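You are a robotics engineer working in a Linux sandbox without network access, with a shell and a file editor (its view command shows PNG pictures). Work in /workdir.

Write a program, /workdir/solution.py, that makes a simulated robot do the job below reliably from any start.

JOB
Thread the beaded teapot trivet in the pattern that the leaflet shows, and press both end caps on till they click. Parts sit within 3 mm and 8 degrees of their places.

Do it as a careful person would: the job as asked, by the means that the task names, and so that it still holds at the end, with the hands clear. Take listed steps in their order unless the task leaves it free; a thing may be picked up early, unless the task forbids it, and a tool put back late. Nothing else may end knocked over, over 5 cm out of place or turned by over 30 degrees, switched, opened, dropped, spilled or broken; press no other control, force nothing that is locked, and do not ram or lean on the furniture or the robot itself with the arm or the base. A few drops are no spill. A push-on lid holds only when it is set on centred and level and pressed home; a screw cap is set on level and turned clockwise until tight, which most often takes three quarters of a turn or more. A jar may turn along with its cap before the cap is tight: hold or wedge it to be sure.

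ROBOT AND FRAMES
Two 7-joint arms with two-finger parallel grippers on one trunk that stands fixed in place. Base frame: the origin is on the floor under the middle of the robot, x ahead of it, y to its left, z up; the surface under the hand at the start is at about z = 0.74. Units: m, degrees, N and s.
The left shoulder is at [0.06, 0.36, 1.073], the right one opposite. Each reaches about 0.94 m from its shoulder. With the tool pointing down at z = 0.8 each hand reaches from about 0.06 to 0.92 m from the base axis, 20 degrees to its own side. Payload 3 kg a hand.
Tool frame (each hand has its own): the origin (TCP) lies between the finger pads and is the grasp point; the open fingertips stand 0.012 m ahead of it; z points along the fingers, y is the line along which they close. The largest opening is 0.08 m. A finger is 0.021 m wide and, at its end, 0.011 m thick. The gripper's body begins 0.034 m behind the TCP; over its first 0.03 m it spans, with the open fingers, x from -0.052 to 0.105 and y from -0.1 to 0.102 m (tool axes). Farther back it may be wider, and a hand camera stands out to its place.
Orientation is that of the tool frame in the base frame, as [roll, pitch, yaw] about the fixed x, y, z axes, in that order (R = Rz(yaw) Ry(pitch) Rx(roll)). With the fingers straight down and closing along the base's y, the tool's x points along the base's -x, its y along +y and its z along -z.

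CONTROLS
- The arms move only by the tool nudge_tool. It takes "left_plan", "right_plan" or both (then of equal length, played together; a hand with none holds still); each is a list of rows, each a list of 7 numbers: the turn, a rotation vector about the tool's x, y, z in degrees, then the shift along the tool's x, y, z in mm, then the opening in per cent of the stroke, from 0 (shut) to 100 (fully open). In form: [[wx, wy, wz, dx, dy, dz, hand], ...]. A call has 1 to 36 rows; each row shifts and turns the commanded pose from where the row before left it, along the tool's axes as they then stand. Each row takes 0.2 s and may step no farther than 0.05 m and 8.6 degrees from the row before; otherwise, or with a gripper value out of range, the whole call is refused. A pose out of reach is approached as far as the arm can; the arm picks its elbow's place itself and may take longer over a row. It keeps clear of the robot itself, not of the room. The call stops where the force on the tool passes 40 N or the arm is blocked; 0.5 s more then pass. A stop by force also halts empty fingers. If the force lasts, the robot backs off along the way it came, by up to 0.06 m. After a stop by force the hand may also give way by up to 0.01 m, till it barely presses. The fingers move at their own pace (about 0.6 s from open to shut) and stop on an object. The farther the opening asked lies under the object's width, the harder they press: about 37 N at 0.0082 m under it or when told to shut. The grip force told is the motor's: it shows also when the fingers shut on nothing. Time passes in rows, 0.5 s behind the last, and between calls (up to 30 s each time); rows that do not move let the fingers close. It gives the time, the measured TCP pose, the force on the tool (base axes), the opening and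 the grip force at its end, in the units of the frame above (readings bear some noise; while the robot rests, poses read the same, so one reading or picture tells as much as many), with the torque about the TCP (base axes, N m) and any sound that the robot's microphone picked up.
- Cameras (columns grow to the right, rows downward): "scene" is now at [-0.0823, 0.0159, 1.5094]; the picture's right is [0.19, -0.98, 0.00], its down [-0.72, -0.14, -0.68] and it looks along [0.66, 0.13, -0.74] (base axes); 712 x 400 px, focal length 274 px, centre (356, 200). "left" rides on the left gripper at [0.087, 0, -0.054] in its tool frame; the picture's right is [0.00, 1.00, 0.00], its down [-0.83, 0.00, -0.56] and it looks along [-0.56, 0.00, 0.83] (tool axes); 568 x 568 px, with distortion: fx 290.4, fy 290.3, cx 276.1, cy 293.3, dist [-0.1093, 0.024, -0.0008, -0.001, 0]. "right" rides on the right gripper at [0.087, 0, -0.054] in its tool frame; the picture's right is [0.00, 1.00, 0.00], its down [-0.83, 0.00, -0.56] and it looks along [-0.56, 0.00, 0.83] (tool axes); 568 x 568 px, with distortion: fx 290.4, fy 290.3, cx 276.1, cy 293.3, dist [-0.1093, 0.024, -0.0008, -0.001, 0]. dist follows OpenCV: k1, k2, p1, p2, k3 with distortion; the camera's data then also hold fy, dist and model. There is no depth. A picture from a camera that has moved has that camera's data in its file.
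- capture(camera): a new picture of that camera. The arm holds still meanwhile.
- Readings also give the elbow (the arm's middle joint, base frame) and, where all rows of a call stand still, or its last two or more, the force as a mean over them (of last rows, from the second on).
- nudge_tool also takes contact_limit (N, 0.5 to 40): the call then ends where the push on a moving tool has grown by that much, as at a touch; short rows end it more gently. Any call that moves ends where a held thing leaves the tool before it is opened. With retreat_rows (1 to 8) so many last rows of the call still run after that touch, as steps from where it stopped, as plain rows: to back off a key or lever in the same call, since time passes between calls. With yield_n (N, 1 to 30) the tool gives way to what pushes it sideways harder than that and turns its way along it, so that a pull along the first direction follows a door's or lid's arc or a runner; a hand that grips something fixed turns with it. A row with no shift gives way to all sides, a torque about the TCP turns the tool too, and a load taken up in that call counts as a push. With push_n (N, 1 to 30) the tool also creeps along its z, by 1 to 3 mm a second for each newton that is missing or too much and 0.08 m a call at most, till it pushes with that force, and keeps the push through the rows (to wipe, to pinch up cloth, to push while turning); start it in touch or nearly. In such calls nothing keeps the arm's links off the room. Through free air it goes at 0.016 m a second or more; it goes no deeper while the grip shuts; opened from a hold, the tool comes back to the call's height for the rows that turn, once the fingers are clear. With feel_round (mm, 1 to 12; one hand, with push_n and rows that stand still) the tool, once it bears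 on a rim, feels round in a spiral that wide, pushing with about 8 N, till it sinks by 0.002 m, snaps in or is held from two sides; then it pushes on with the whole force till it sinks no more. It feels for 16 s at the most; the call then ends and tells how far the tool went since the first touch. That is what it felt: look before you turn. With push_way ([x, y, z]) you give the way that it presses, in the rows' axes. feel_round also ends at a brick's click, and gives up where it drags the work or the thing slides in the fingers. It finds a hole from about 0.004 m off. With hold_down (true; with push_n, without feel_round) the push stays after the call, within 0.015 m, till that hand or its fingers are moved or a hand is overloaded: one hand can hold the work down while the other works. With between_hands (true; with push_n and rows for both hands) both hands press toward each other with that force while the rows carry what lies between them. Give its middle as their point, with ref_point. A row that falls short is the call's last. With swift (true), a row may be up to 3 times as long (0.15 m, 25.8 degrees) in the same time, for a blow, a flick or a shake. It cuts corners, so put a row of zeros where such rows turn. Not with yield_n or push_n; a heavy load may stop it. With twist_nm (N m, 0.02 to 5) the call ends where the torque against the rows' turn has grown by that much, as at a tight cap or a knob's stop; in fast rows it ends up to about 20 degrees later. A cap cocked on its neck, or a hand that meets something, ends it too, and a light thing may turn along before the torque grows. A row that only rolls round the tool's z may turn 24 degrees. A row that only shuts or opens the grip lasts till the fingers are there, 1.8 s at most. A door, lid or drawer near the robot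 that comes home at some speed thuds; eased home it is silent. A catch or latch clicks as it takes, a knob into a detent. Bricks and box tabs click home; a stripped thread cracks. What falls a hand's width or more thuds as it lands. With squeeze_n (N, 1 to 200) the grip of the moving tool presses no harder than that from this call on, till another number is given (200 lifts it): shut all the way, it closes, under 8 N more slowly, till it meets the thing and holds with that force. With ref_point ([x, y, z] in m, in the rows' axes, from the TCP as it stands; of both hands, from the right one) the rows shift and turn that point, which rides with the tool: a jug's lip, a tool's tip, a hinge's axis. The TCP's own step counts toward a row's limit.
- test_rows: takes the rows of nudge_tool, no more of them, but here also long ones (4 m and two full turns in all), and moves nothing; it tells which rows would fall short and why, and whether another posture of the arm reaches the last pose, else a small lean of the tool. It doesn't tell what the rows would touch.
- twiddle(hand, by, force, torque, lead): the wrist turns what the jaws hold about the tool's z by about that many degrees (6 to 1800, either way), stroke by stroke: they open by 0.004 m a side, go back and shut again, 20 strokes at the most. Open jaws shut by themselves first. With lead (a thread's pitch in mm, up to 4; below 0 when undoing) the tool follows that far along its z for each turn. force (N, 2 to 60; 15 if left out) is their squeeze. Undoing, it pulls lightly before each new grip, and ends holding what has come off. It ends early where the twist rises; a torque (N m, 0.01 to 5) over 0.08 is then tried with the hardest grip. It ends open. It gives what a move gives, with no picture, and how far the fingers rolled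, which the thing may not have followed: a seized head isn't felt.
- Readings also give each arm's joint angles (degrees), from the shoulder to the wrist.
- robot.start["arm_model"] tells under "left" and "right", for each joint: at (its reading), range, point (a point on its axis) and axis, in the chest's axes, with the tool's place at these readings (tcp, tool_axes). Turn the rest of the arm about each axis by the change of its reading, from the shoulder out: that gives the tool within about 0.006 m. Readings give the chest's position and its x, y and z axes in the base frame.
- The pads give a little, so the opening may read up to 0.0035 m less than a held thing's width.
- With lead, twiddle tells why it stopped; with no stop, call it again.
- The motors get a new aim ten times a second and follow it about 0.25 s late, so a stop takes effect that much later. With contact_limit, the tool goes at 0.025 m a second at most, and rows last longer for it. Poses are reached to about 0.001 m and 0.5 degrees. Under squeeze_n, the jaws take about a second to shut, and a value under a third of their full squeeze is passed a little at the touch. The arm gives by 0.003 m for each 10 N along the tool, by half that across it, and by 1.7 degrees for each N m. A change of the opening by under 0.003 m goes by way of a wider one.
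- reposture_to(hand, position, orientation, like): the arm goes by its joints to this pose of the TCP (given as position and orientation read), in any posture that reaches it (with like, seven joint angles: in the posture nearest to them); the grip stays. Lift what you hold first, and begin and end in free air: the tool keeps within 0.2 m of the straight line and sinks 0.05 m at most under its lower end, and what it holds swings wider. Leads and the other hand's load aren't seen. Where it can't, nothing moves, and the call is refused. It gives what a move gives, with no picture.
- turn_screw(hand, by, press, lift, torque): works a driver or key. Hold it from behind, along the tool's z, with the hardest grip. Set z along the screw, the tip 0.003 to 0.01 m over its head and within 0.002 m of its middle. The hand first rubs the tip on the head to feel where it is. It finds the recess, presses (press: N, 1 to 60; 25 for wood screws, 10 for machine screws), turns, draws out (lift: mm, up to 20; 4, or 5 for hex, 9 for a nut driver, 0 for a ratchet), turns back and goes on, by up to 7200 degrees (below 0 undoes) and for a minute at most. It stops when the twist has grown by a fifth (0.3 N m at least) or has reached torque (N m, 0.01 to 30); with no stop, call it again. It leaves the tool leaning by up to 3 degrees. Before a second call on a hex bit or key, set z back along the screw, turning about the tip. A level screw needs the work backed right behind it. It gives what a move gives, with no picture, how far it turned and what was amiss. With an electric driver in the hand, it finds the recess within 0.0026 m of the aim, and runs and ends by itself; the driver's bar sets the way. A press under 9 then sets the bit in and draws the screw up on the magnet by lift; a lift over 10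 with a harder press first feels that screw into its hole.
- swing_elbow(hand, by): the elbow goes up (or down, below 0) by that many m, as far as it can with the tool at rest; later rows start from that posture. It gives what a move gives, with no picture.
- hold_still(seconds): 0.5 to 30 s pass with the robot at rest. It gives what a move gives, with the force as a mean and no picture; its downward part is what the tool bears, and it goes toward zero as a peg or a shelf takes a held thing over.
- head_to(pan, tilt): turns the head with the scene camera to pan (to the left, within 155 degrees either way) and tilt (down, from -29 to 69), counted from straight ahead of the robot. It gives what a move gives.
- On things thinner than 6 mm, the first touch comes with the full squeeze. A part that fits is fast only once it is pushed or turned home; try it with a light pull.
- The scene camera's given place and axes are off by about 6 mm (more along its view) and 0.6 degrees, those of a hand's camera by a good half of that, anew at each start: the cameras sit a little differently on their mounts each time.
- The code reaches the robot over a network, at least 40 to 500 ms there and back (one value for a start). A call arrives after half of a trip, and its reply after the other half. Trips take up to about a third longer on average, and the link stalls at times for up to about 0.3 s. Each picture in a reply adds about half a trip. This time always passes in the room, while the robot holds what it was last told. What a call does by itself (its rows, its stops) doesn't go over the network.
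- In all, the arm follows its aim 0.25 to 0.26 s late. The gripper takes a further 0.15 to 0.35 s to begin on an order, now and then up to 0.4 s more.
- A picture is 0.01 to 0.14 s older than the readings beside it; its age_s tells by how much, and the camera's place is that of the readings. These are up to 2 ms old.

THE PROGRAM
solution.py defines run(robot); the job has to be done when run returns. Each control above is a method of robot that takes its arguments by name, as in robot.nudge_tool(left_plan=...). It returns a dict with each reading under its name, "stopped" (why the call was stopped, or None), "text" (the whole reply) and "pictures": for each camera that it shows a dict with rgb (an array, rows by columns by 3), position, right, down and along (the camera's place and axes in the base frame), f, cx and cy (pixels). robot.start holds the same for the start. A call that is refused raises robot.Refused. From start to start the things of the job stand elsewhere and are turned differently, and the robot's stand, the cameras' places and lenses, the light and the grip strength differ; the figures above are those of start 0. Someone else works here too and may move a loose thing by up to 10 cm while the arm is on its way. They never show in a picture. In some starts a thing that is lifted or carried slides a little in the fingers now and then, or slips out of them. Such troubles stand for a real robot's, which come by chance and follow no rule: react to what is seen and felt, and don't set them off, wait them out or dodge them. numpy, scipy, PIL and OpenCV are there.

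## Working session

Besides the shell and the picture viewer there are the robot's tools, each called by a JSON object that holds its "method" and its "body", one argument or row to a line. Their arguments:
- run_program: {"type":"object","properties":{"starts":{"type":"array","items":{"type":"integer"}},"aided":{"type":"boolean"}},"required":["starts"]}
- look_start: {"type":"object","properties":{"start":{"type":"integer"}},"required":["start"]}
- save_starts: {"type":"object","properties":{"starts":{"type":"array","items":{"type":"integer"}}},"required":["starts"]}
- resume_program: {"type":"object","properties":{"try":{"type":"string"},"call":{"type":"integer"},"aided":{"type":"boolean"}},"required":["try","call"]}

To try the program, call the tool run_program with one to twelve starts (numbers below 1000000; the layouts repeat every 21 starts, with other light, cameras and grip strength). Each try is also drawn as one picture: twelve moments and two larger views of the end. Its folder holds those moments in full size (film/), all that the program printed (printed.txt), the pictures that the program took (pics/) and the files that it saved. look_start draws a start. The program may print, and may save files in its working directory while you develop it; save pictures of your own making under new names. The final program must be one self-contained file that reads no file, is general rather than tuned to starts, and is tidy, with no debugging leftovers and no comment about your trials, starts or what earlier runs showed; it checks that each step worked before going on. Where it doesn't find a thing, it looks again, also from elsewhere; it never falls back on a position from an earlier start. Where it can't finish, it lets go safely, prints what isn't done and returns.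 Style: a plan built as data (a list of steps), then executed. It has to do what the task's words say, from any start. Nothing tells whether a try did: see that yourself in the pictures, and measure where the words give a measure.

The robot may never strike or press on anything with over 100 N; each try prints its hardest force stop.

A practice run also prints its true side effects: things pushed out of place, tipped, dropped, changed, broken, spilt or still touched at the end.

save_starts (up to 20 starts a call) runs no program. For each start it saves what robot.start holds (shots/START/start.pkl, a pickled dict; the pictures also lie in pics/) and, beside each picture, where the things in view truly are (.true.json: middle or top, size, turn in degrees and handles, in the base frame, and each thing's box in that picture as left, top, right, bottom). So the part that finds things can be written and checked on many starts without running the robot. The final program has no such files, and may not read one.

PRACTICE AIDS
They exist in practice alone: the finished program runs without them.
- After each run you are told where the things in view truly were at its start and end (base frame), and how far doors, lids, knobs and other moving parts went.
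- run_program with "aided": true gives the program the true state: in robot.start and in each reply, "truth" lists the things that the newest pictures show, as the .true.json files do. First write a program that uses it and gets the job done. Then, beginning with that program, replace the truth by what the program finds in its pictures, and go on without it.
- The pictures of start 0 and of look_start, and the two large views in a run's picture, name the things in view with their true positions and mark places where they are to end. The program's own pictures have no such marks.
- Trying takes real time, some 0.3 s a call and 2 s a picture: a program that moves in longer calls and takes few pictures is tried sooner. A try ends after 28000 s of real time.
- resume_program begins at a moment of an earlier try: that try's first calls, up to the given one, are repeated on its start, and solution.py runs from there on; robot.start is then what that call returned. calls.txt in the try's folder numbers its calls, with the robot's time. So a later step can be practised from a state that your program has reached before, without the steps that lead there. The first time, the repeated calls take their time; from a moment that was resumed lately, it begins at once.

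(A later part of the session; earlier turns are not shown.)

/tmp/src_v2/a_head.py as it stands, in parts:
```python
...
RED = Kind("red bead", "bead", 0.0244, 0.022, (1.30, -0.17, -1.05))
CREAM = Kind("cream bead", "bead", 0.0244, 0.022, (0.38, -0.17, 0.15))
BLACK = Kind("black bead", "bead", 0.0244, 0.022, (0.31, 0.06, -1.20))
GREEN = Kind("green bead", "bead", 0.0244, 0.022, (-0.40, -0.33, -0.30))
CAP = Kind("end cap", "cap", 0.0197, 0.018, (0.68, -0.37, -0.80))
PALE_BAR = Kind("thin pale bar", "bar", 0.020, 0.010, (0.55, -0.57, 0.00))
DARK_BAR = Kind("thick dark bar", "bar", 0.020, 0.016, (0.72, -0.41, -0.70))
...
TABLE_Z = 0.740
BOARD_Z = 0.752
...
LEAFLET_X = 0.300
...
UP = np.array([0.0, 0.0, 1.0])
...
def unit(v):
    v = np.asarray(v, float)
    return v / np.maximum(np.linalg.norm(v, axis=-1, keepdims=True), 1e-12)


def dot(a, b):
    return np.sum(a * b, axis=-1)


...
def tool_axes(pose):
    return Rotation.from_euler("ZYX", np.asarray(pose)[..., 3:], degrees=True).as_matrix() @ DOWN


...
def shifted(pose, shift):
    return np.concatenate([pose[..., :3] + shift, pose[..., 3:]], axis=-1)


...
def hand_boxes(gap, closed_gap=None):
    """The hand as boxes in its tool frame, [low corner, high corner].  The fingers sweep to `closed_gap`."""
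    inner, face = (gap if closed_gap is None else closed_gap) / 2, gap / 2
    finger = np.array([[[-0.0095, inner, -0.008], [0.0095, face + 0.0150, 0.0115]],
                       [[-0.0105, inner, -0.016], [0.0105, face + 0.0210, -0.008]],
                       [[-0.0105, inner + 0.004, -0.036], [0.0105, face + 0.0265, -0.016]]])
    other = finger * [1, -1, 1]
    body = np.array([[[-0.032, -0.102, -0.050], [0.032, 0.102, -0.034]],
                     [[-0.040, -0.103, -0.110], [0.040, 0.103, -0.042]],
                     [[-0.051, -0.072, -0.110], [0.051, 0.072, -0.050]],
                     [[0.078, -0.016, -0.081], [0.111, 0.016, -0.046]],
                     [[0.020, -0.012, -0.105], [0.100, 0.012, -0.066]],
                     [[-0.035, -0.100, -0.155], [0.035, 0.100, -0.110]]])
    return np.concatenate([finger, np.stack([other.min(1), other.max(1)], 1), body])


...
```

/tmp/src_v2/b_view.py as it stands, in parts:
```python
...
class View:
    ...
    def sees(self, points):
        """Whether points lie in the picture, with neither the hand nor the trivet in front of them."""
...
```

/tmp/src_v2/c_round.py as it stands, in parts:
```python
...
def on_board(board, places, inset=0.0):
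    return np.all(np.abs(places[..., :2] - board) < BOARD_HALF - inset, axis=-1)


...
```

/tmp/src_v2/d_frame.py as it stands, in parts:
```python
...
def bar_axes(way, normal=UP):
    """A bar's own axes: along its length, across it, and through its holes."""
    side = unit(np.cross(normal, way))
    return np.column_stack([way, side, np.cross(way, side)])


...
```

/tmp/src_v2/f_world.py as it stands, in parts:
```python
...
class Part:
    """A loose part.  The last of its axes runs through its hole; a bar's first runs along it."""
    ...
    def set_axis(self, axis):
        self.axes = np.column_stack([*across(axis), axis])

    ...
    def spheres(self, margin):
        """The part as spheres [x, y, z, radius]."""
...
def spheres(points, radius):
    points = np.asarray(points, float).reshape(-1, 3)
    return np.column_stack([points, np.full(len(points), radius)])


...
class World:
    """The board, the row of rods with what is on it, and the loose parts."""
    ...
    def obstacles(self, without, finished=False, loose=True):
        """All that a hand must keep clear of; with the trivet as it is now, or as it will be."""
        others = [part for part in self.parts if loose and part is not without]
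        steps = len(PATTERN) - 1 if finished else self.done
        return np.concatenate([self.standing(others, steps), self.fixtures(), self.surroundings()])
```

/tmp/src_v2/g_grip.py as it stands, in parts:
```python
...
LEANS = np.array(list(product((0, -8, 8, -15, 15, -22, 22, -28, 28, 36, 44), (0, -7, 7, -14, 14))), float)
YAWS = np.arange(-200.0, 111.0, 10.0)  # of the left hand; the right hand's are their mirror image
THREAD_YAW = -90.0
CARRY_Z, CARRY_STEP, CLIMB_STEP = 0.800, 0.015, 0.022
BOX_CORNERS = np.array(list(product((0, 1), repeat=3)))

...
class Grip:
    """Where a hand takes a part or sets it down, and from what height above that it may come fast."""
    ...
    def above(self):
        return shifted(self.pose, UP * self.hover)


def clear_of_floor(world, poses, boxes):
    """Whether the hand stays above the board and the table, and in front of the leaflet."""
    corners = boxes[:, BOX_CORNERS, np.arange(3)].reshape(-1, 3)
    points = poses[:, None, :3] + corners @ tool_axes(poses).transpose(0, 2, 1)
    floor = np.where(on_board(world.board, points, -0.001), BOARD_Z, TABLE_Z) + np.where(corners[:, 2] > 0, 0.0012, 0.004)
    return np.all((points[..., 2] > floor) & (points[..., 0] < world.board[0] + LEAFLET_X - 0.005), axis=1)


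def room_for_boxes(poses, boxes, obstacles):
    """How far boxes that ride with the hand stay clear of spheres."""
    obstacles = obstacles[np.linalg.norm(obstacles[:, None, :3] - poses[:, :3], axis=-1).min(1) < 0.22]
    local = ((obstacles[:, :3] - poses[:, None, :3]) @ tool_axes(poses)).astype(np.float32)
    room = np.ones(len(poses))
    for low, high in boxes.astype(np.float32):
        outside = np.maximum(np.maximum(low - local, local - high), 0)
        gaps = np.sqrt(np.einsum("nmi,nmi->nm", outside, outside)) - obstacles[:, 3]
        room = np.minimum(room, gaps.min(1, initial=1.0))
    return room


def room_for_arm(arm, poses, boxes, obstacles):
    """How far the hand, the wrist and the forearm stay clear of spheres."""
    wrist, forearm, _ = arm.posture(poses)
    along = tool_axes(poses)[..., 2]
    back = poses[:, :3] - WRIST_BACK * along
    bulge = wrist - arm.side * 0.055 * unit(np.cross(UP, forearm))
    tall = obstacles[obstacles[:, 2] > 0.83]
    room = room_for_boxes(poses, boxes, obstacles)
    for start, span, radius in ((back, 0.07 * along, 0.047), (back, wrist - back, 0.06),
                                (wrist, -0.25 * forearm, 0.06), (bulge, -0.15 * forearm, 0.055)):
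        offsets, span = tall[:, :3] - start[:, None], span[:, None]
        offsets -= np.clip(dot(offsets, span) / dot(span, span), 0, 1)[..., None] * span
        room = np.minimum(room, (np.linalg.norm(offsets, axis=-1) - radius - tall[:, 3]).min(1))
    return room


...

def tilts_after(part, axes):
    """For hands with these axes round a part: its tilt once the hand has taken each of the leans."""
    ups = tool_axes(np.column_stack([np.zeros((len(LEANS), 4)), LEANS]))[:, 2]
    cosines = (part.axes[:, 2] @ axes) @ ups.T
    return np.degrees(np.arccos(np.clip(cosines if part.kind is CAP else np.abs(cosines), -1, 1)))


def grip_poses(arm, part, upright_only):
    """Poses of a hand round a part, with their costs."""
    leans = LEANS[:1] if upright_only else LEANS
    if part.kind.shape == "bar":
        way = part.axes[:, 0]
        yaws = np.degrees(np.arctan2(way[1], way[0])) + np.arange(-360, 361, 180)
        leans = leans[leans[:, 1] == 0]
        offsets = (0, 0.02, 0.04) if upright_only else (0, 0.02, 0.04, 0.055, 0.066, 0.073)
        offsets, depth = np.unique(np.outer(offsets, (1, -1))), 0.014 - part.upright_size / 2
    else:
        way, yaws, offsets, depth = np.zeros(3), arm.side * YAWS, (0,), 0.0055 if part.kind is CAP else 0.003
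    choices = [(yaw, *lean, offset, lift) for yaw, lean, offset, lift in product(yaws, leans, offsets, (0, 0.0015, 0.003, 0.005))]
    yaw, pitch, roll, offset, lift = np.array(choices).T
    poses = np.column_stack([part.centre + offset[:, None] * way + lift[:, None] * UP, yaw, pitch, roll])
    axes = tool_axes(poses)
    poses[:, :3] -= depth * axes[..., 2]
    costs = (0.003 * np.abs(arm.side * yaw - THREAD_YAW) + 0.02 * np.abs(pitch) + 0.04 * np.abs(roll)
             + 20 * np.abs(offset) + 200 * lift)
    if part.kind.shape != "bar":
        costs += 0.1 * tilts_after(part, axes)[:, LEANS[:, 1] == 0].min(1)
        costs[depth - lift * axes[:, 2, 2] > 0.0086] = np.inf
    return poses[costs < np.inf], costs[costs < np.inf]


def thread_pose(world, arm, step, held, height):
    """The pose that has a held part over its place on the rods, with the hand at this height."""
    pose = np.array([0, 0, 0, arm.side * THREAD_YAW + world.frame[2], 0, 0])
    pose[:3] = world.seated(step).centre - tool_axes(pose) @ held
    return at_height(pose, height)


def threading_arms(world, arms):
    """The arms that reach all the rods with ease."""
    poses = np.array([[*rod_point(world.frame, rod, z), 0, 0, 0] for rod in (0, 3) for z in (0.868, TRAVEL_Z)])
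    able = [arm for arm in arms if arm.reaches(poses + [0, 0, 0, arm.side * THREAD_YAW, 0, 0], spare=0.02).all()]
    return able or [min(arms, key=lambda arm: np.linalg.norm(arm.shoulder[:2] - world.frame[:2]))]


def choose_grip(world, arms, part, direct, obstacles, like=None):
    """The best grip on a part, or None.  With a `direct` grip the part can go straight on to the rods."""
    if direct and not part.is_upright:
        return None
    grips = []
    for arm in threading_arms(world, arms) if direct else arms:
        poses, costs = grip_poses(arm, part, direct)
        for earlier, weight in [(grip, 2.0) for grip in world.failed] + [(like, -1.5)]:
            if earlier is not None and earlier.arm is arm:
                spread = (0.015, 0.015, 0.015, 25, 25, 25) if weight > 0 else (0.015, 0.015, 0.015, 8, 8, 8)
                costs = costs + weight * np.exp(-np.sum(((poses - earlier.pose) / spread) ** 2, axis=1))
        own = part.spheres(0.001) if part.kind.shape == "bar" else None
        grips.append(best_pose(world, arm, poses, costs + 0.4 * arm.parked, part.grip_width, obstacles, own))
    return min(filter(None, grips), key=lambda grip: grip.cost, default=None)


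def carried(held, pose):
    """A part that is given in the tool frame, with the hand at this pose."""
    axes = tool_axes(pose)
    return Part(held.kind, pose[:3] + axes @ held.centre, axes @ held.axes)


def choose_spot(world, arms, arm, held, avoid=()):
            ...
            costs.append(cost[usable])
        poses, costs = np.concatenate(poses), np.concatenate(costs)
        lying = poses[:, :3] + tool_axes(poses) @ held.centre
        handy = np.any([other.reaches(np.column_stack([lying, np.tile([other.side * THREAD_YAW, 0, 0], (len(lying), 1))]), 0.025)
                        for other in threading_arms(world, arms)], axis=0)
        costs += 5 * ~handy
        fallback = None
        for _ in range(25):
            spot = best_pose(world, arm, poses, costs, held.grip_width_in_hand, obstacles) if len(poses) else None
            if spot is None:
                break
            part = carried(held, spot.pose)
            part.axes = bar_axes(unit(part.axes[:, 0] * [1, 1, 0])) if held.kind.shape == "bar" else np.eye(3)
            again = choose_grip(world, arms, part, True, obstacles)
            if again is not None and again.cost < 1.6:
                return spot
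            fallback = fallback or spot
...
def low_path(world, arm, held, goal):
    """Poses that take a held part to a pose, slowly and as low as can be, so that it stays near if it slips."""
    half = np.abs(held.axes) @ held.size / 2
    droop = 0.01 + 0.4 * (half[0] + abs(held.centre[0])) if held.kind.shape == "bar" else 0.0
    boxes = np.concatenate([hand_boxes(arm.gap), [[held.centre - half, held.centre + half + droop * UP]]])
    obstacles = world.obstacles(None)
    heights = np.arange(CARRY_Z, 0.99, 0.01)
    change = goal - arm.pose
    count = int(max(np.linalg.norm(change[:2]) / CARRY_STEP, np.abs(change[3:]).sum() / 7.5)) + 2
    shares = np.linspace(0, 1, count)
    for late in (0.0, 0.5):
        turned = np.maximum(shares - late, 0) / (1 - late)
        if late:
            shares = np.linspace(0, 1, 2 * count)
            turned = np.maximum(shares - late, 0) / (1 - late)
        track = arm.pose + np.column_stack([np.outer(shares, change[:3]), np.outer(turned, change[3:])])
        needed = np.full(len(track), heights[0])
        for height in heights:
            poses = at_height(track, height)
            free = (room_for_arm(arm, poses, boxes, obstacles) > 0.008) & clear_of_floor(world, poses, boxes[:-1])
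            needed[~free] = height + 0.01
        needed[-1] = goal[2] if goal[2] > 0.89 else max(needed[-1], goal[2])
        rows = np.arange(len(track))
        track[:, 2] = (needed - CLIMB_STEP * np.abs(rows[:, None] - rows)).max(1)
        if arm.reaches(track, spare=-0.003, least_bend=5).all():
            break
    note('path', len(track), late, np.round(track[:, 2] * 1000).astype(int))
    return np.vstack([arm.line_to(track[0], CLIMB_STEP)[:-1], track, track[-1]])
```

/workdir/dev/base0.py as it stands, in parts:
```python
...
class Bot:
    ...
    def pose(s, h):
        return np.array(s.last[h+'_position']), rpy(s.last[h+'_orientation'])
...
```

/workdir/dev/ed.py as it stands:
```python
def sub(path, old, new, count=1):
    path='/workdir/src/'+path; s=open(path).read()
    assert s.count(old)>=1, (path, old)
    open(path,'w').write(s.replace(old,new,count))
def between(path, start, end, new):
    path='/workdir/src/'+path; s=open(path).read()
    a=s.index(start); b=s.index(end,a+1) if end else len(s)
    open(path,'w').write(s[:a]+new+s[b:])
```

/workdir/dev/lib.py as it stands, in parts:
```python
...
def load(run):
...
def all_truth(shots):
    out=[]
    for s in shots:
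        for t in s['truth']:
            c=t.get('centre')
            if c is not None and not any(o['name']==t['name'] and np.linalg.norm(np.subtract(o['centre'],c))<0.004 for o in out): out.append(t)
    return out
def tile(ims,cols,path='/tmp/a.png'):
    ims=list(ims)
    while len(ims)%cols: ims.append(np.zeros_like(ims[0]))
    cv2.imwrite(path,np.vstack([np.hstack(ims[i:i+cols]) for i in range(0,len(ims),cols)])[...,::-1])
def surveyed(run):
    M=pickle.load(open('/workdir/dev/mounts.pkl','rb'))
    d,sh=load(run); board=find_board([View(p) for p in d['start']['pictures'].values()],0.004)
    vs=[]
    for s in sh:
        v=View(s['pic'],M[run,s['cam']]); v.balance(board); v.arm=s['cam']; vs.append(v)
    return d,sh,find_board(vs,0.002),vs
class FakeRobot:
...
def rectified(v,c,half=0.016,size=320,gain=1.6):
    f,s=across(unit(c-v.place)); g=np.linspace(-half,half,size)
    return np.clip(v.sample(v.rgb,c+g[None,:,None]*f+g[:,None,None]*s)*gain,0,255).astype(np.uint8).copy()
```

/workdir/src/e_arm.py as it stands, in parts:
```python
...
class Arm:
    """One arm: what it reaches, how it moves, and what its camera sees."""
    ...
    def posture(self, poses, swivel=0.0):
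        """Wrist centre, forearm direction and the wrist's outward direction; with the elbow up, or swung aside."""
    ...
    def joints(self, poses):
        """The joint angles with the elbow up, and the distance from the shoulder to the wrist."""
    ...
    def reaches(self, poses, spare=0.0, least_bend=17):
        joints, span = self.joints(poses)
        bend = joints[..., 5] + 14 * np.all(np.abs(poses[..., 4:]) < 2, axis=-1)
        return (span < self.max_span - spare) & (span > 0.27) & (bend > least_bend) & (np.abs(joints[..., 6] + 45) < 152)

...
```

```bash
cd /workdir; cat > /tmp/e.py <<'E'
exec(open('dev/ed.py').read())
f='g_grip.py'
between(f,"def room_for_arm(","def tilts_after(",'''def room_for_wrist(arm, poses, obstacles, swivel):
    """How far the wrist and the forearm stay clear of spheres, and above all that lies on the board."""
    wrist, forearm, outward = arm.posture(poses, swivel)
    inward = arm.side * np.cross(outward, tool_axes(poses)[..., 2]) * -1
    tall = obstacles[obstacles[:, 2] + obstacles[:, 3] > LYING_TOP]
    offsets = tall[:, :3] - wrist[:, None]
    room = wrist[:, 2] + np.minimum(0.132 * inward[:, 2], -0.056 * inward[:, 2]) - 0.05 - LYING_TOP
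    for in_hand, (start, end), (outer, inner), radius in WRIST_SHAPES:
        way = outward if in_hand else forearm
        along, aside, off = (dot(offsets, axis[:, None]) for axis in (way, inward, np.cross(way, inward)))
        radial = np.maximum(np.hypot(along - along.clip(start, end), off) - radius, 0)
        room = np.minimum(room, (np.hypot(radial, aside - aside.clip(outer, inner)) - tall[:, 3]).min(1))
    return room


def room_for_arm(arm, poses, boxes, obstacles, swivels=ANY_ELBOW):
    """How far the hand and the arm stay clear of spheres, with the elbow swung aside by any of these angles."""
    return np.min([room_for_boxes(poses, boxes, obstacles)]
                  + [room_for_wrist(arm, poses, obstacles, swivel) for swivel in swivels], axis=0)


def best_pose(world, arm, poses, costs, width, obstacles, swivels, own=None):
    """The cheapest of these poses that the arm reaches with room for its open fingers, or None."""
    for lift in (0.0, 0.17):
        keep = arm.reaches(poses + [0, 0, lift, 0, 0, 0])
        poses, costs = poses[keep], costs[keep]
        if not len(poses):
            return None
    costs = costs + 0.5 * ~arm.reaches(poses, spare=0.012)
    best = None
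    for opening, extra in ((width + 0.014, 0.0), (width + 0.007, 0.5)):
        boxes = hand_boxes(opening, width)
        order = np.argsort(costs)
        for batch in np.array_split(order, len(order) // 48 + 1):
            if best is not None and costs[batch[0]] + extra >= best.cost:
                break
            batch = batch[clear_of_floor(world, poses[batch], boxes)]
            if not len(batch):
                continue
            room = room_for_arm(arm, poses[batch], boxes, obstacles, swivels)
            if own is not None:
                room = np.minimum(room, room_for_boxes(poses[batch], boxes[6:], own))
            total = np.where(room > 0, costs[batch] + extra + 400 * np.maximum(0.004 - room, 0), np.inf)
            if total.min() < (best.cost if best else np.inf):
                best = Grip(arm, poses[batch[total.argmin()]], opening, total.min())
    while best is not None and best.hover < 0.15:
        if room_for_arm(arm, best.above[None], hand_boxes(best.opening), obstacles, swivels)[0] > 0.007:
            break
        best.hover += 0.03
    return best


''')
sub(f,"np.cross(outward, tool_axes(poses)[..., 2]) * -1","np.cross(tool_axes(poses)[..., 2], outward)")
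sub(f,"BOX_CORNERS =","""ANY_ELBOW, ELBOW_UP = (-30, 0, 30), (-3, 3)
LYING_TOP = 0.780
# The wrist as rounded slabs: whether one turns with the hand, from where to where it runs along the arm and
# along the wrist's hinge (toward the robot's middle), and half its thickness.
WRIST_SHAPES = [(True, (0.0, 0.088), (-0.056, 0.046), 0.050), (False, (-0.10, 0.0), (0.030, 0.132), 0.049),
                (False, (-0.30, -0.13), (-0.060, 0.110), 0.058)]
BOX_CORNERS =""")
between(f,"def grip_poses(","def thread_pose(",'''def bar_grips(arm, bar, direct):
    """Poses of a hand across a bar, with their costs."""
    way = bar.axes[:, 0]
    yaws = np.degrees(np.arctan2(way[1], way[0])) + np.arange(-360, 361, 180)
    pitches = (0,) if direct else np.unique(LEANS[:, 0])
    offsets = np.unique(np.outer((0, 0.02, 0.04) if direct else (0, 0.02, 0.04, 0.055, 0.066, 0.073), (1, -1)))
    yaw, pitch, offset, lift = np.array(list(product(yaws, pitches, offsets, LIFTS))).T
    poses = np.column_stack([bar.centre + offset[:, None] * way + lift[:, None] * UP, yaw, pitch, 0 * yaw])
    poses[:, :3] -= (0.014 - bar.upright_size / 2) * tool_axes(poses)[..., 2]
    return poses, 20 * np.abs(offset) + 200 * lift


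def round_grips(arm, part, direct):
    """Poses of a hand round a bead or cap, with their costs.  Leaning ones are drawn by lot, and finely."""
    depth = 0.0055 if part.kind is CAP else 0.003
    choices = np.array([(yaw, 0, 0, 0, depth + lift) for yaw, lift in product(YAWS, LIFTS) if depth + lift < 0.0086])
    if not direct:
        lots = np.random.default_rng(0).uniform((-200, -30, -20, -0.004, depth), (110, 55, 20, 0.004, 0.0086), (60000, 5))
        choices = np.vstack([choices, lots])
    poses = np.column_stack([np.tile(part.centre, (len(choices), 1)), choices[:, :3] * (arm.side, 1, 1)])
    axes = tool_axes(poses)
    poses[:, :3] -= choices[:, 3:4] * axes[..., 0] + choices[:, 4:] * axes[..., 2]
    costs = 200 * np.hypot(choices[:, 3], choices[:, 4] - depth)
    return poses, costs + 0.1 * tilts_after(part, axes)[:, LEANS[:, 1] == 0].min(1)


''')
sub(f,"""        poses, costs = grip_poses(arm, part, direct)
""","""        poses, costs = (bar_grips if part.kind.shape == "bar" else round_grips)(arm, part, direct)
        costs += np.abs(poses[:, 3:] - (arm.side * THREAD_YAW, 0, 0)) @ (0.003, 0.02, 0.04)
""")
sub(f,"part.grip_width, obstacles, own))","part.grip_width, obstacles, ELBOW_UP, own))")
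sub(f,"held.grip_width_in_hand, obstacles) if len","held.grip_width_in_hand, obstacles, ANY_ELBOW) if len")
sub(f,"THREAD_YAW = -90.0\n","THREAD_YAW = -90.0\nLIFTS = (0, 0.0015, 0.003, 0.005)\n")
sub('a_head.py',"""[[-0.035, -0.100, -0.155], [0.035, 0.100, -0.110]]])""","""[[-0.035, -0.100, -0.155], [0.035, 0.100, -0.110]],
                     [[-0.046, -0.046, -0.160], [0.046, 0.046, -0.110]]])""")
E
python3 /tmp/e.py
cat > dev/hard.py <<'E'
exec(open('dev/lib.py').read())
d=pickle.load(open('runs/022_start12/log.pkl','rb'))
def mk(board,parts):
    arms=[Arm(FakeRobot(d['start']),n) for n in ('left','right')]
    w=World(np.array(board)); w.parts=parts; return w,arms
def P(k,c,ax=None):
    p=Part(k,np.array(c)); p.credit=2
    if ax is not None: p.set_axis(unit(ax))
    return p
def B(k,c,way,n=UP): return Part(k,np.array(c),bar_axes(unit([*way,0]),n))
HARD={
 '2':((0.685,0.155),[B(DARK_BAR,(0.8443,0.156,0.760),(0.065,0.998))]),
 '6':((0.685,0.155),[P(RED,(0.908,0.180,0.7522),(1,0,0.3)),P(CAP,(0.882,0.086,0.750),(1,0,0.1))]),
 '18':((0.685,0.205),[P(RED,(0.881,0.087,0.7522),(1,0,0.3))]),
 '10':((0.635,0.105),[P(GREEN,(0.831,0.295,0.7522),(1,0,0.3)),P(CAP,(0.858,0.131,0.750),(1,0,0.1))]),
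 '14':((0.685,0.105),[P(GREEN,(0.882,-0.110,0.7522),(1,0,0.3))]),
 '17':((0.735,0.105),[P(RED,(0.895,-0.065,0.763))]),
 '11':((0.685,0.055),[P(CREAM,(0.877,0.204,0.7522),(1,0,0.3))]),
 '12':((0.685,0.105),[P(BLACK,(0.878,0.226,0.7522),(0.85,-0.52,0.1))]),
 '16':((0.635,0.055),[P(GREEN,(0.829,0.1205,0.7522),(0.81,0.02,0.58))]),
 '8':((0.735,0.105),[B(DARK_BAR,(0.896,0.243,0.760),(0.22,0.97))]),
 '1':((0.735,0.155),[B(PALE_BAR,(0.908,0.168,0.757),(0.0,1))]),
}
if __name__=='__main__':
  for name in sys.argv[1:] or HARD:
    w,arms=mk(*HARD[name])
    for p in w.parts:
        t=time.time(); ob=w.obstacles(p); g=choose_grip(w,arms,p,False,ob)
        if g is None: print(name,p.kind.name,'NONE',round(time.time()-t,1)); continue
        j,span=g.arm.joints(g.pose)
        print(name,p.kind.name,g.arm.name,g.pose.round(4),'o',round(g.opening,4),'cost',round(g.cost,2),'hand',room_for_boxes(g.pose[None],hand_boxes(g.opening,p.grip_width),ob).round(4),'wrist',room_for_wrist(g.arm,g.pose[None],ob,0).round(4),j.round(),round(span,4),round(time.time()-t,1))
E
python3 dev/hard.py
```

```text
2 thick dark bar NONE 0.1
6 red bead NONE 2.4
6 end cap NONE 1.8
18 red bead left [   0.8745    0.0868    0.7579 -178.0245   28.2109    0.2615] o 0.0384 cost 9.12 hand [0.0002] wrist [0.0034] [  19.   79.    0.   45.  -19.   31. -145.] 0.71 2.2
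10 green bead left [ 0.8282  0.2953  0.7581  0.2279  2.2235 -2.7714] o 0.0384 cost 6.05 hand [0.0028] wrist [0.0925] [ 4. 69.  0. 55.  3. 59.  3.] 0.6981 3.2
10 end cap NONE 2.8
14 green bead right [  0.8763  -0.1099   0.7582 180.7584  31.9924   1.402 ] o 0.0384 cost 7.8 hand [0.0013] wrist [0.0228] [  17.   75.    0.   53.  -26.   23. -142.] 0.6999 1.8
17 red bead right [  0.8923  -0.066    0.7711 194.0758  37.6955  -2.1749] o 0.0384 cost 3.07 hand [0.0109] wrist [0.0371] [  19.   83.    0.   42.   -4.   18. -172.] 0.7129 1.3
11 cream bead left [   0.8755    0.2042    0.7581 -180.317    12.4359    2.2626] o 0.0384 cost 6.96 hand [0.0013] wrist [0.0215] [  11.   77.    0.   44.   -0.   47. -170.] 0.7114 2.2
12 black bead left [  0.8753   0.2267   0.7595   1.6157 -17.9443  -5.5496] o 0.0384 cost 7.25 hand [0.0013] wrist [0.016] [ 9. 70.  0. 58.  4. 33.  7.] 0.6921 2.0
16 green bead left [   0.8269    0.1207    0.7565 -180.1985    9.094     2.0859] o 0.0384 cost 3.69 hand [0.002] wrist [0.0398] [  17.   69.    0.   57.   -1.   44. -162.] 0.6946 1.9
8 thick dark bar NONE 0.0
1 thin pale bar NONE 0.1
```

```bash
cd /workdir; cat > /tmp/t.py <<'E'
exec(open('dev/lib.py').read())
ims=[]
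for run,c in (('009_start10',(0.858,0.131,0.75)),('009_start6',(0.90,0.15,0.75)),('009_start3',(0.875,-0.03,0.75))):
    d,sh,board,vs=surveyed('runs/'+run); c=np.array(c)
    print(set(t['name'] for t in all_truth(sh)))
    print([t for t in all_truth(sh) if t['centre'][0]>board[0]+0.17])
    vs=[v for v in vs if v.sees(c)]; vs.sort(key=lambda v:np.linalg.norm(v.place-c))
    for v in vs[:2]: ims.append(rectified(v,c,0.07,480,1.1))
tile(ims,2)
E
python3 /tmp/t.py
```

```text
{'large green bead', 'large red bead', 'large cream bead', 'large black bead'}
[{'name': 'large green bead', 'centre': [0.831, 0.295, 0.752], 'size': [0.025, 0.025, 0.022], 'yaw': 77.0, 'tilt': 98, 'foot_top_z': [0.734, 0.771]}]
{'large green bead', 'large black bead', 'thin pale bar', 'large red bead', 'large cream bead'}
[{'name': 'large red bead', 'centre': [0.909, 0.18, 0.752], 'size': [0.025, 0.025, 0.022], 'yaw': 41.0, 'tilt': 43, 'foot_top_z': [0.736, 0.769]}]
{'large green bead', 'large red bead', 'large cream bead', 'large black bead'}
[]
```

View /tmp/a.png

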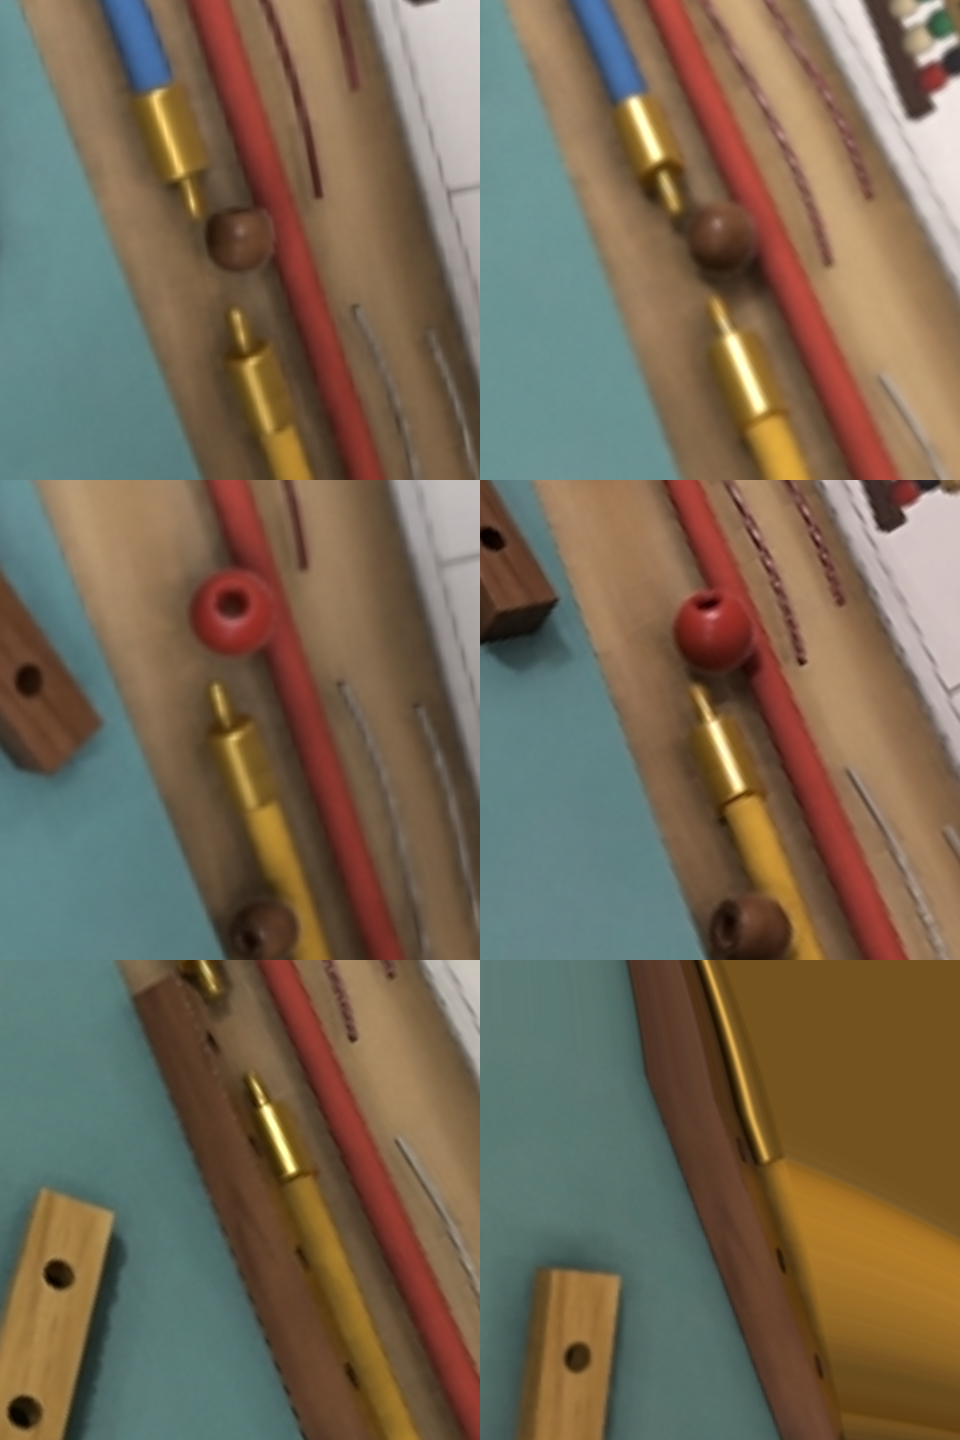

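```bash
cd /workdir; cat > /tmp/e.py <<'E'
exec(open('dev/ed.py').read())
f='g_grip.py'
between(f,"def clear_of_floor(","def room_for_boxes(",'''def room_above_floor(world, poses, boxes):
    """How far the hand could sink before it is too near the board or the table; or go on before the leaflet."""
    corners = boxes[:, BOX_CORNERS, np.arange(3)].reshape(-1, 3)
    points = poses[:, None, :3] + corners @ tool_axes(poses).transpose(0, 2, 1)
    floor = np.where(on_board(world.board, points, -0.001), BOARD_Z, TABLE_Z) + np.where(corners[:, 2] > 0, 0.0012, 0.004)
    return np.minimum(points[..., 2] - floor, world.board[0] + LEAFLET_X - 0.005 - points[..., 0]).min(1)


''')
between(f,"def room_for_arm(","def tilts_after(",'''def room_for_arm(arm, poses, boxes, obstacles, swivels=ANY_ELBOW):
    """How far the hand and the arm stay clear of spheres, with the elbow swung aside by any of these angles."""
    return np.min([room_for_boxes(poses, boxes, obstacles)]
                  + [room_for_wrist(arm, poses, obstacles, swivel) for swivel in swivels], axis=0)


@dataclass
class Site:
    """What a hand has to mind round a part of some width.  Its body must also keep off the spheres `own`."""
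    world: World
    arm: Arm
    width: float
    obstacles: np.ndarray
    swivels: tuple = ELBOW_UP
    own: np.ndarray = field(default_factory=lambda: np.zeros((0, 4)))
    leniency: float = 0.0

    def in_reach(self, poses):
        return self.arm.reaches(poses, -self.leniency) & self.arm.reaches(shifted(poses, UP * 0.17), -self.leniency)

    def strain(self, poses, opening):
        """What it costs that poses leave little room or reach; more than IMPOSSIBLE where they leave none."""
        boxes = hand_boxes(opening, self.width)
        hand = np.minimum(room_for_boxes(poses, boxes, self.obstacles), room_for_boxes(poses, boxes[6:], self.own))
        wrist = np.min([room_for_wrist(self.arm, poses, self.obstacles, swivel) for swivel in self.swivels], axis=0)
        reach = self.arm.max_span - self.arm.joints(poses)[1]
        rooms = np.column_stack([hand, wrist, reach, room_above_floor(self.world, poses, boxes)])
        lack = np.maximum(-rooms - self.leniency, 0).sum(1)
        return np.maximum((0.004, 0.012, 0.012, 0) - rooms, 0) @ (500, 120, 60, 0) + 3000 * lack + IMPOSSIBLE * (lack > 0)

    def best(self, poses, costs):
        """The cheapest of these poses that the arm reaches with room for its open fingers, or None."""
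        order = np.argsort(costs)
        order = order[self.in_reach(poses[order])]
        best = Grip(self.arm, None, 0.0, IMPOSSIBLE)
        for spare, extra in FINGER_SPARES:
            for batch in np.array_split(order, len(order) // 48 + 1):
                if not len(batch) or costs[batch[0]] + extra >= best.cost:
                    break
                total = costs[batch] + extra + self.strain(poses[batch], self.width + spare)
                if total.min() < best.cost:
                    best = Grip(self.arm, poses[batch[total.argmin()]], self.width + spare, total.min())
        if best.pose is None:
            return None
        boxes = hand_boxes(best.opening)
        while best.hover < 0.15 and room_for_arm(self.arm, best.above[None], boxes, self.obstacles, self.swivels)[0] < 0.007:
            best.hover += 0.03
        return best


''')
between(f,"def bar_grips(","def thread_pose(",'''def awkwardness(world, arm, poses):
    """What it costs that the hand is turned and leans, that the arm is parked, and that such grips have failed."""
    costs = np.abs(poses[:, 3:] - (arm.side * THREAD_YAW, 0, 0)) @ (0.003, 0.02, 0.04) + 0.4 * arm.parked
    for earlier in (grip for grip in world.failed if grip.arm is arm):
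        costs += 2 * np.exp(-np.sum(((poses - earlier.pose) / (0.015, 0.015, 0.015, 25, 25, 25)) ** 2, axis=1))
    return costs


def bar_grips(site, bar, direct):
    """Poses of a hand across a bar, with their costs."""
    way = bar.axes[:, 0]
    yaws = np.degrees(np.arctan2(way[1], way[0])) + np.arange(-360, 361, 180)
    pitches = (0,) if direct else np.unique(LEANS[:, 0])
    offsets = np.unique(np.outer((0, 0.02, 0.04) if direct else (0, 0.02, 0.04, 0.055, 0.066, 0.073), (1, -1)))
    yaw, pitch, offset, lift = np.array(list(product(yaws, pitches, offsets, LIFTS))).T
    poses = np.column_stack([bar.centre + offset[:, None] * way + lift[:, None] * UP, yaw, pitch, 0 * yaw])
    poses[:, :3] -= (0.014 - bar.upright_size / 2) * tool_axes(poses)[..., 2]
    return poses, 20 * np.abs(offset) + 200 * lift + awkwardness(site.world, site.arm, poses)


def round_grips(site, part, direct):
    """Poses of a hand round a bead or cap, with their costs.  Leaning ones are bred from the best of a draw."""
    depth = 0.0055 if part.kind is CAP else 0.003

    def grips(choices):
        """A choice is yaw, pitch and roll, and where the part's middle lies on the pads."""
        poses = np.column_stack([np.tile(part.centre, (len(choices), 1)), choices[:, :3] * (site.arm.side, 1, 1)])
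        axes = tool_axes(poses)
        poses[:, :3] -= choices[:, 3:4] * axes[..., 0] + choices[:, 4:] * axes[..., 2]
        brink = np.maximum(np.abs(choices[:, 3:]) - (0.005, 0.0085), 0).sum(1)
        return poses, (200 * np.hypot(choices[:, 3], choices[:, 4] - depth) + 500 * brink + awkwardness(site.world, site.arm, poses)
                       + 0.04 * tilts_after(part, axes)[:, LEANS[:, 1] == 0].min(1))

    upright = np.array([(yaw, 0, 0, 0, depth + lift) for yaw, lift in product(YAWS, LIFTS) if depth + lift < 0.0086])
    if direct:
        return grips(upright)
    random = np.random.default_rng(len(site.world.failed))
    low, high = np.array([(-200, -30, -22, -0.007, depth), (110, 55, 22, 0.007, 0.013)])
    choices = np.vstack([upright, random.uniform(low, high, (20000, 5))])
    for spread in (0.08, 0.04, 0.02, 0.01, 0.005):
        choices = choices[site.in_reach(grips(choices)[0])][:1500]
        if not len(choices):
            break
        poses, costs = grips(choices)
        choices = choices[np.argsort(costs + site.strain(poses, site.width + FINGER_SPARES[-1][0]))[:40]]
        offspring = choices + random.normal(0, spread, (14, *choices.shape)) * (high - low)
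        choices = np.vstack([choices, *offspring.clip(low, high)])
    return grips(np.vstack([upright, choices]))


''')
between(f,"def choose_grip(","def carried(",'''def site_of(world, arm, part, obstacles):
    site = Site(world, arm, part.grip_width, obstacles)
    if part.kind.shape == "bar":
        site.own = part.spheres(0.001)
    return site


def choose_grip(world, arms, part, direct, obstacles):
    """The best grip on a part, or None.  With a `direct` grip the part can go straight on to the rods."""
    if direct and not part.is_upright:
        return None
    sites = [site_of(world, arm, part, obstacles) for arm in (threading_arms(world, arms) if direct else arms)]
    grips = [site.best(*(bar_grips if part.kind.shape == "bar" else round_grips)(site, part, direct)) for site in sites]
    return min(filter(None, grips), key=lambda grip: grip.cost, default=None)


def same_grip(world, grip, before, part):
    """A grip that was chosen for a part as it was seen before, on that part as it is seen now; or None."""
    turn = 0.0
    if part.kind.shape == "bar":
        turn = np.degrees(np.arcsin(np.cross(before.axes[:, 0], part.axes[:, 0])[2] * np.sign(before.axes[:, 0] @ part.axes[:, 0])))
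    offset = Rotation.from_euler("z", turn, degrees=True).apply(grip.pose[:3] - before.centre)
    site = site_of(world, grip.arm, part, world.obstacles(part))
    site.leniency = 0.001
    return site.best(np.array([[*(part.centre + offset), *(grip.pose[3:] + (turn, 0, 0))]]), np.zeros(1))


''')
sub(f,"spot = best_pose(world, arm, poses, costs, held.grip_width_in_hand, obstacles, ANY_ELBOW) if len(poses) else None","spot = Site(world, arm, held.grip_width_in_hand, obstacles, ANY_ELBOW).best(poses, costs)")
sub(f,"clear_of_floor(world, poses, boxes[:-1])","(room_above_floor(world, poses, boxes[:-1]) > 0)")
sub(f,"LIFTS = (","IMPOSSIBLE = 50.0\nFINGER_SPARES = ((0.014, 0.0), (0.007, 0.5))  # how much wider than a part the fingers open, and the cost\nLIFTS = (")
E
python3 /tmp/e.py; python3 dev/hard.py 6 18 10 14 17 11 12 16
```

```text
6 red bead left [  0.9023   0.1824   0.763  -24.5817 -24.8518   1.0615] o 0.0384 cost 8.88 hand [0.0003] wrist [0.0142] [ 12.  80.   0.  42.   8.  34. -18.] 0.7129 3.5
6 end cap NONE 3.8
18 red bead left [   0.8761    0.0871    0.7602 -177.9688   26.0683    1.6786] o 0.0384 cost 6.75 hand [0.0025] wrist [0.0096] [  19.   80.    0.   42.  -14.   34. -149.] 0.7129 3.7
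10 green bead left [   0.8269    0.295     0.7556 -179.8592    8.4445   -0.1649] o 0.0384 cost 3.59 hand [0.0022] wrist [0.0501] [   5.   61.    0.   72.   -1.   38. -174.] 0.6643 3.8
10 end cap left [  0.8598   0.1305   0.7624  -5.1792 -18.0674   1.5302] o 0.0337 cost 8.79 hand [0.0002] wrist [0.0146] [17. 72.  0. 53. -8. 37. 17.] 0.7005 4.2
14 green bead right [  0.8773  -0.11     0.7592 178.2269  34.5165  -1.1607] o 0.0384 cost 4.9 hand [0.0019] wrist [0.013] [  17.   75.    0.   55.  -30.   19. -137.] 0.6972 3.5
17 red bead right [  0.8905  -0.0667   0.7708 200.      37.3801  -0.3909] o 0.0384 cost 3.27 hand [0.0108] wrist [0.0364] [  20.   82.    0.   44.    2.   17. -183.] 0.7114 2.3
11 cream bead left [  0.8761   0.2041   0.7602   0.1686 -14.016   -0.7194] o 0.0384 cost 4.65 hand [0.0026] wrist [0.0132] [11. 75.  0. 47. -3. 44. 13.] 0.7083 3.9
12 black bead left [  0.8761   0.2261   0.7592   0.4315 -15.0008  -0.6012] o 0.0384 cost 4.24 hand [0.0022] wrist [0.0156] [10. 73.  0. 52. -3. 40. 12.] 0.7022 3.8
16 green bead left [   0.8267    0.1196    0.7603 -180.5011   10.7445   -6.5358] o 0.0384 cost 3.42 hand [0.0026] wrist [0.0193] [  19.   70.    0.   55.  -13.   48. -153.] 0.6983 4.0
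```

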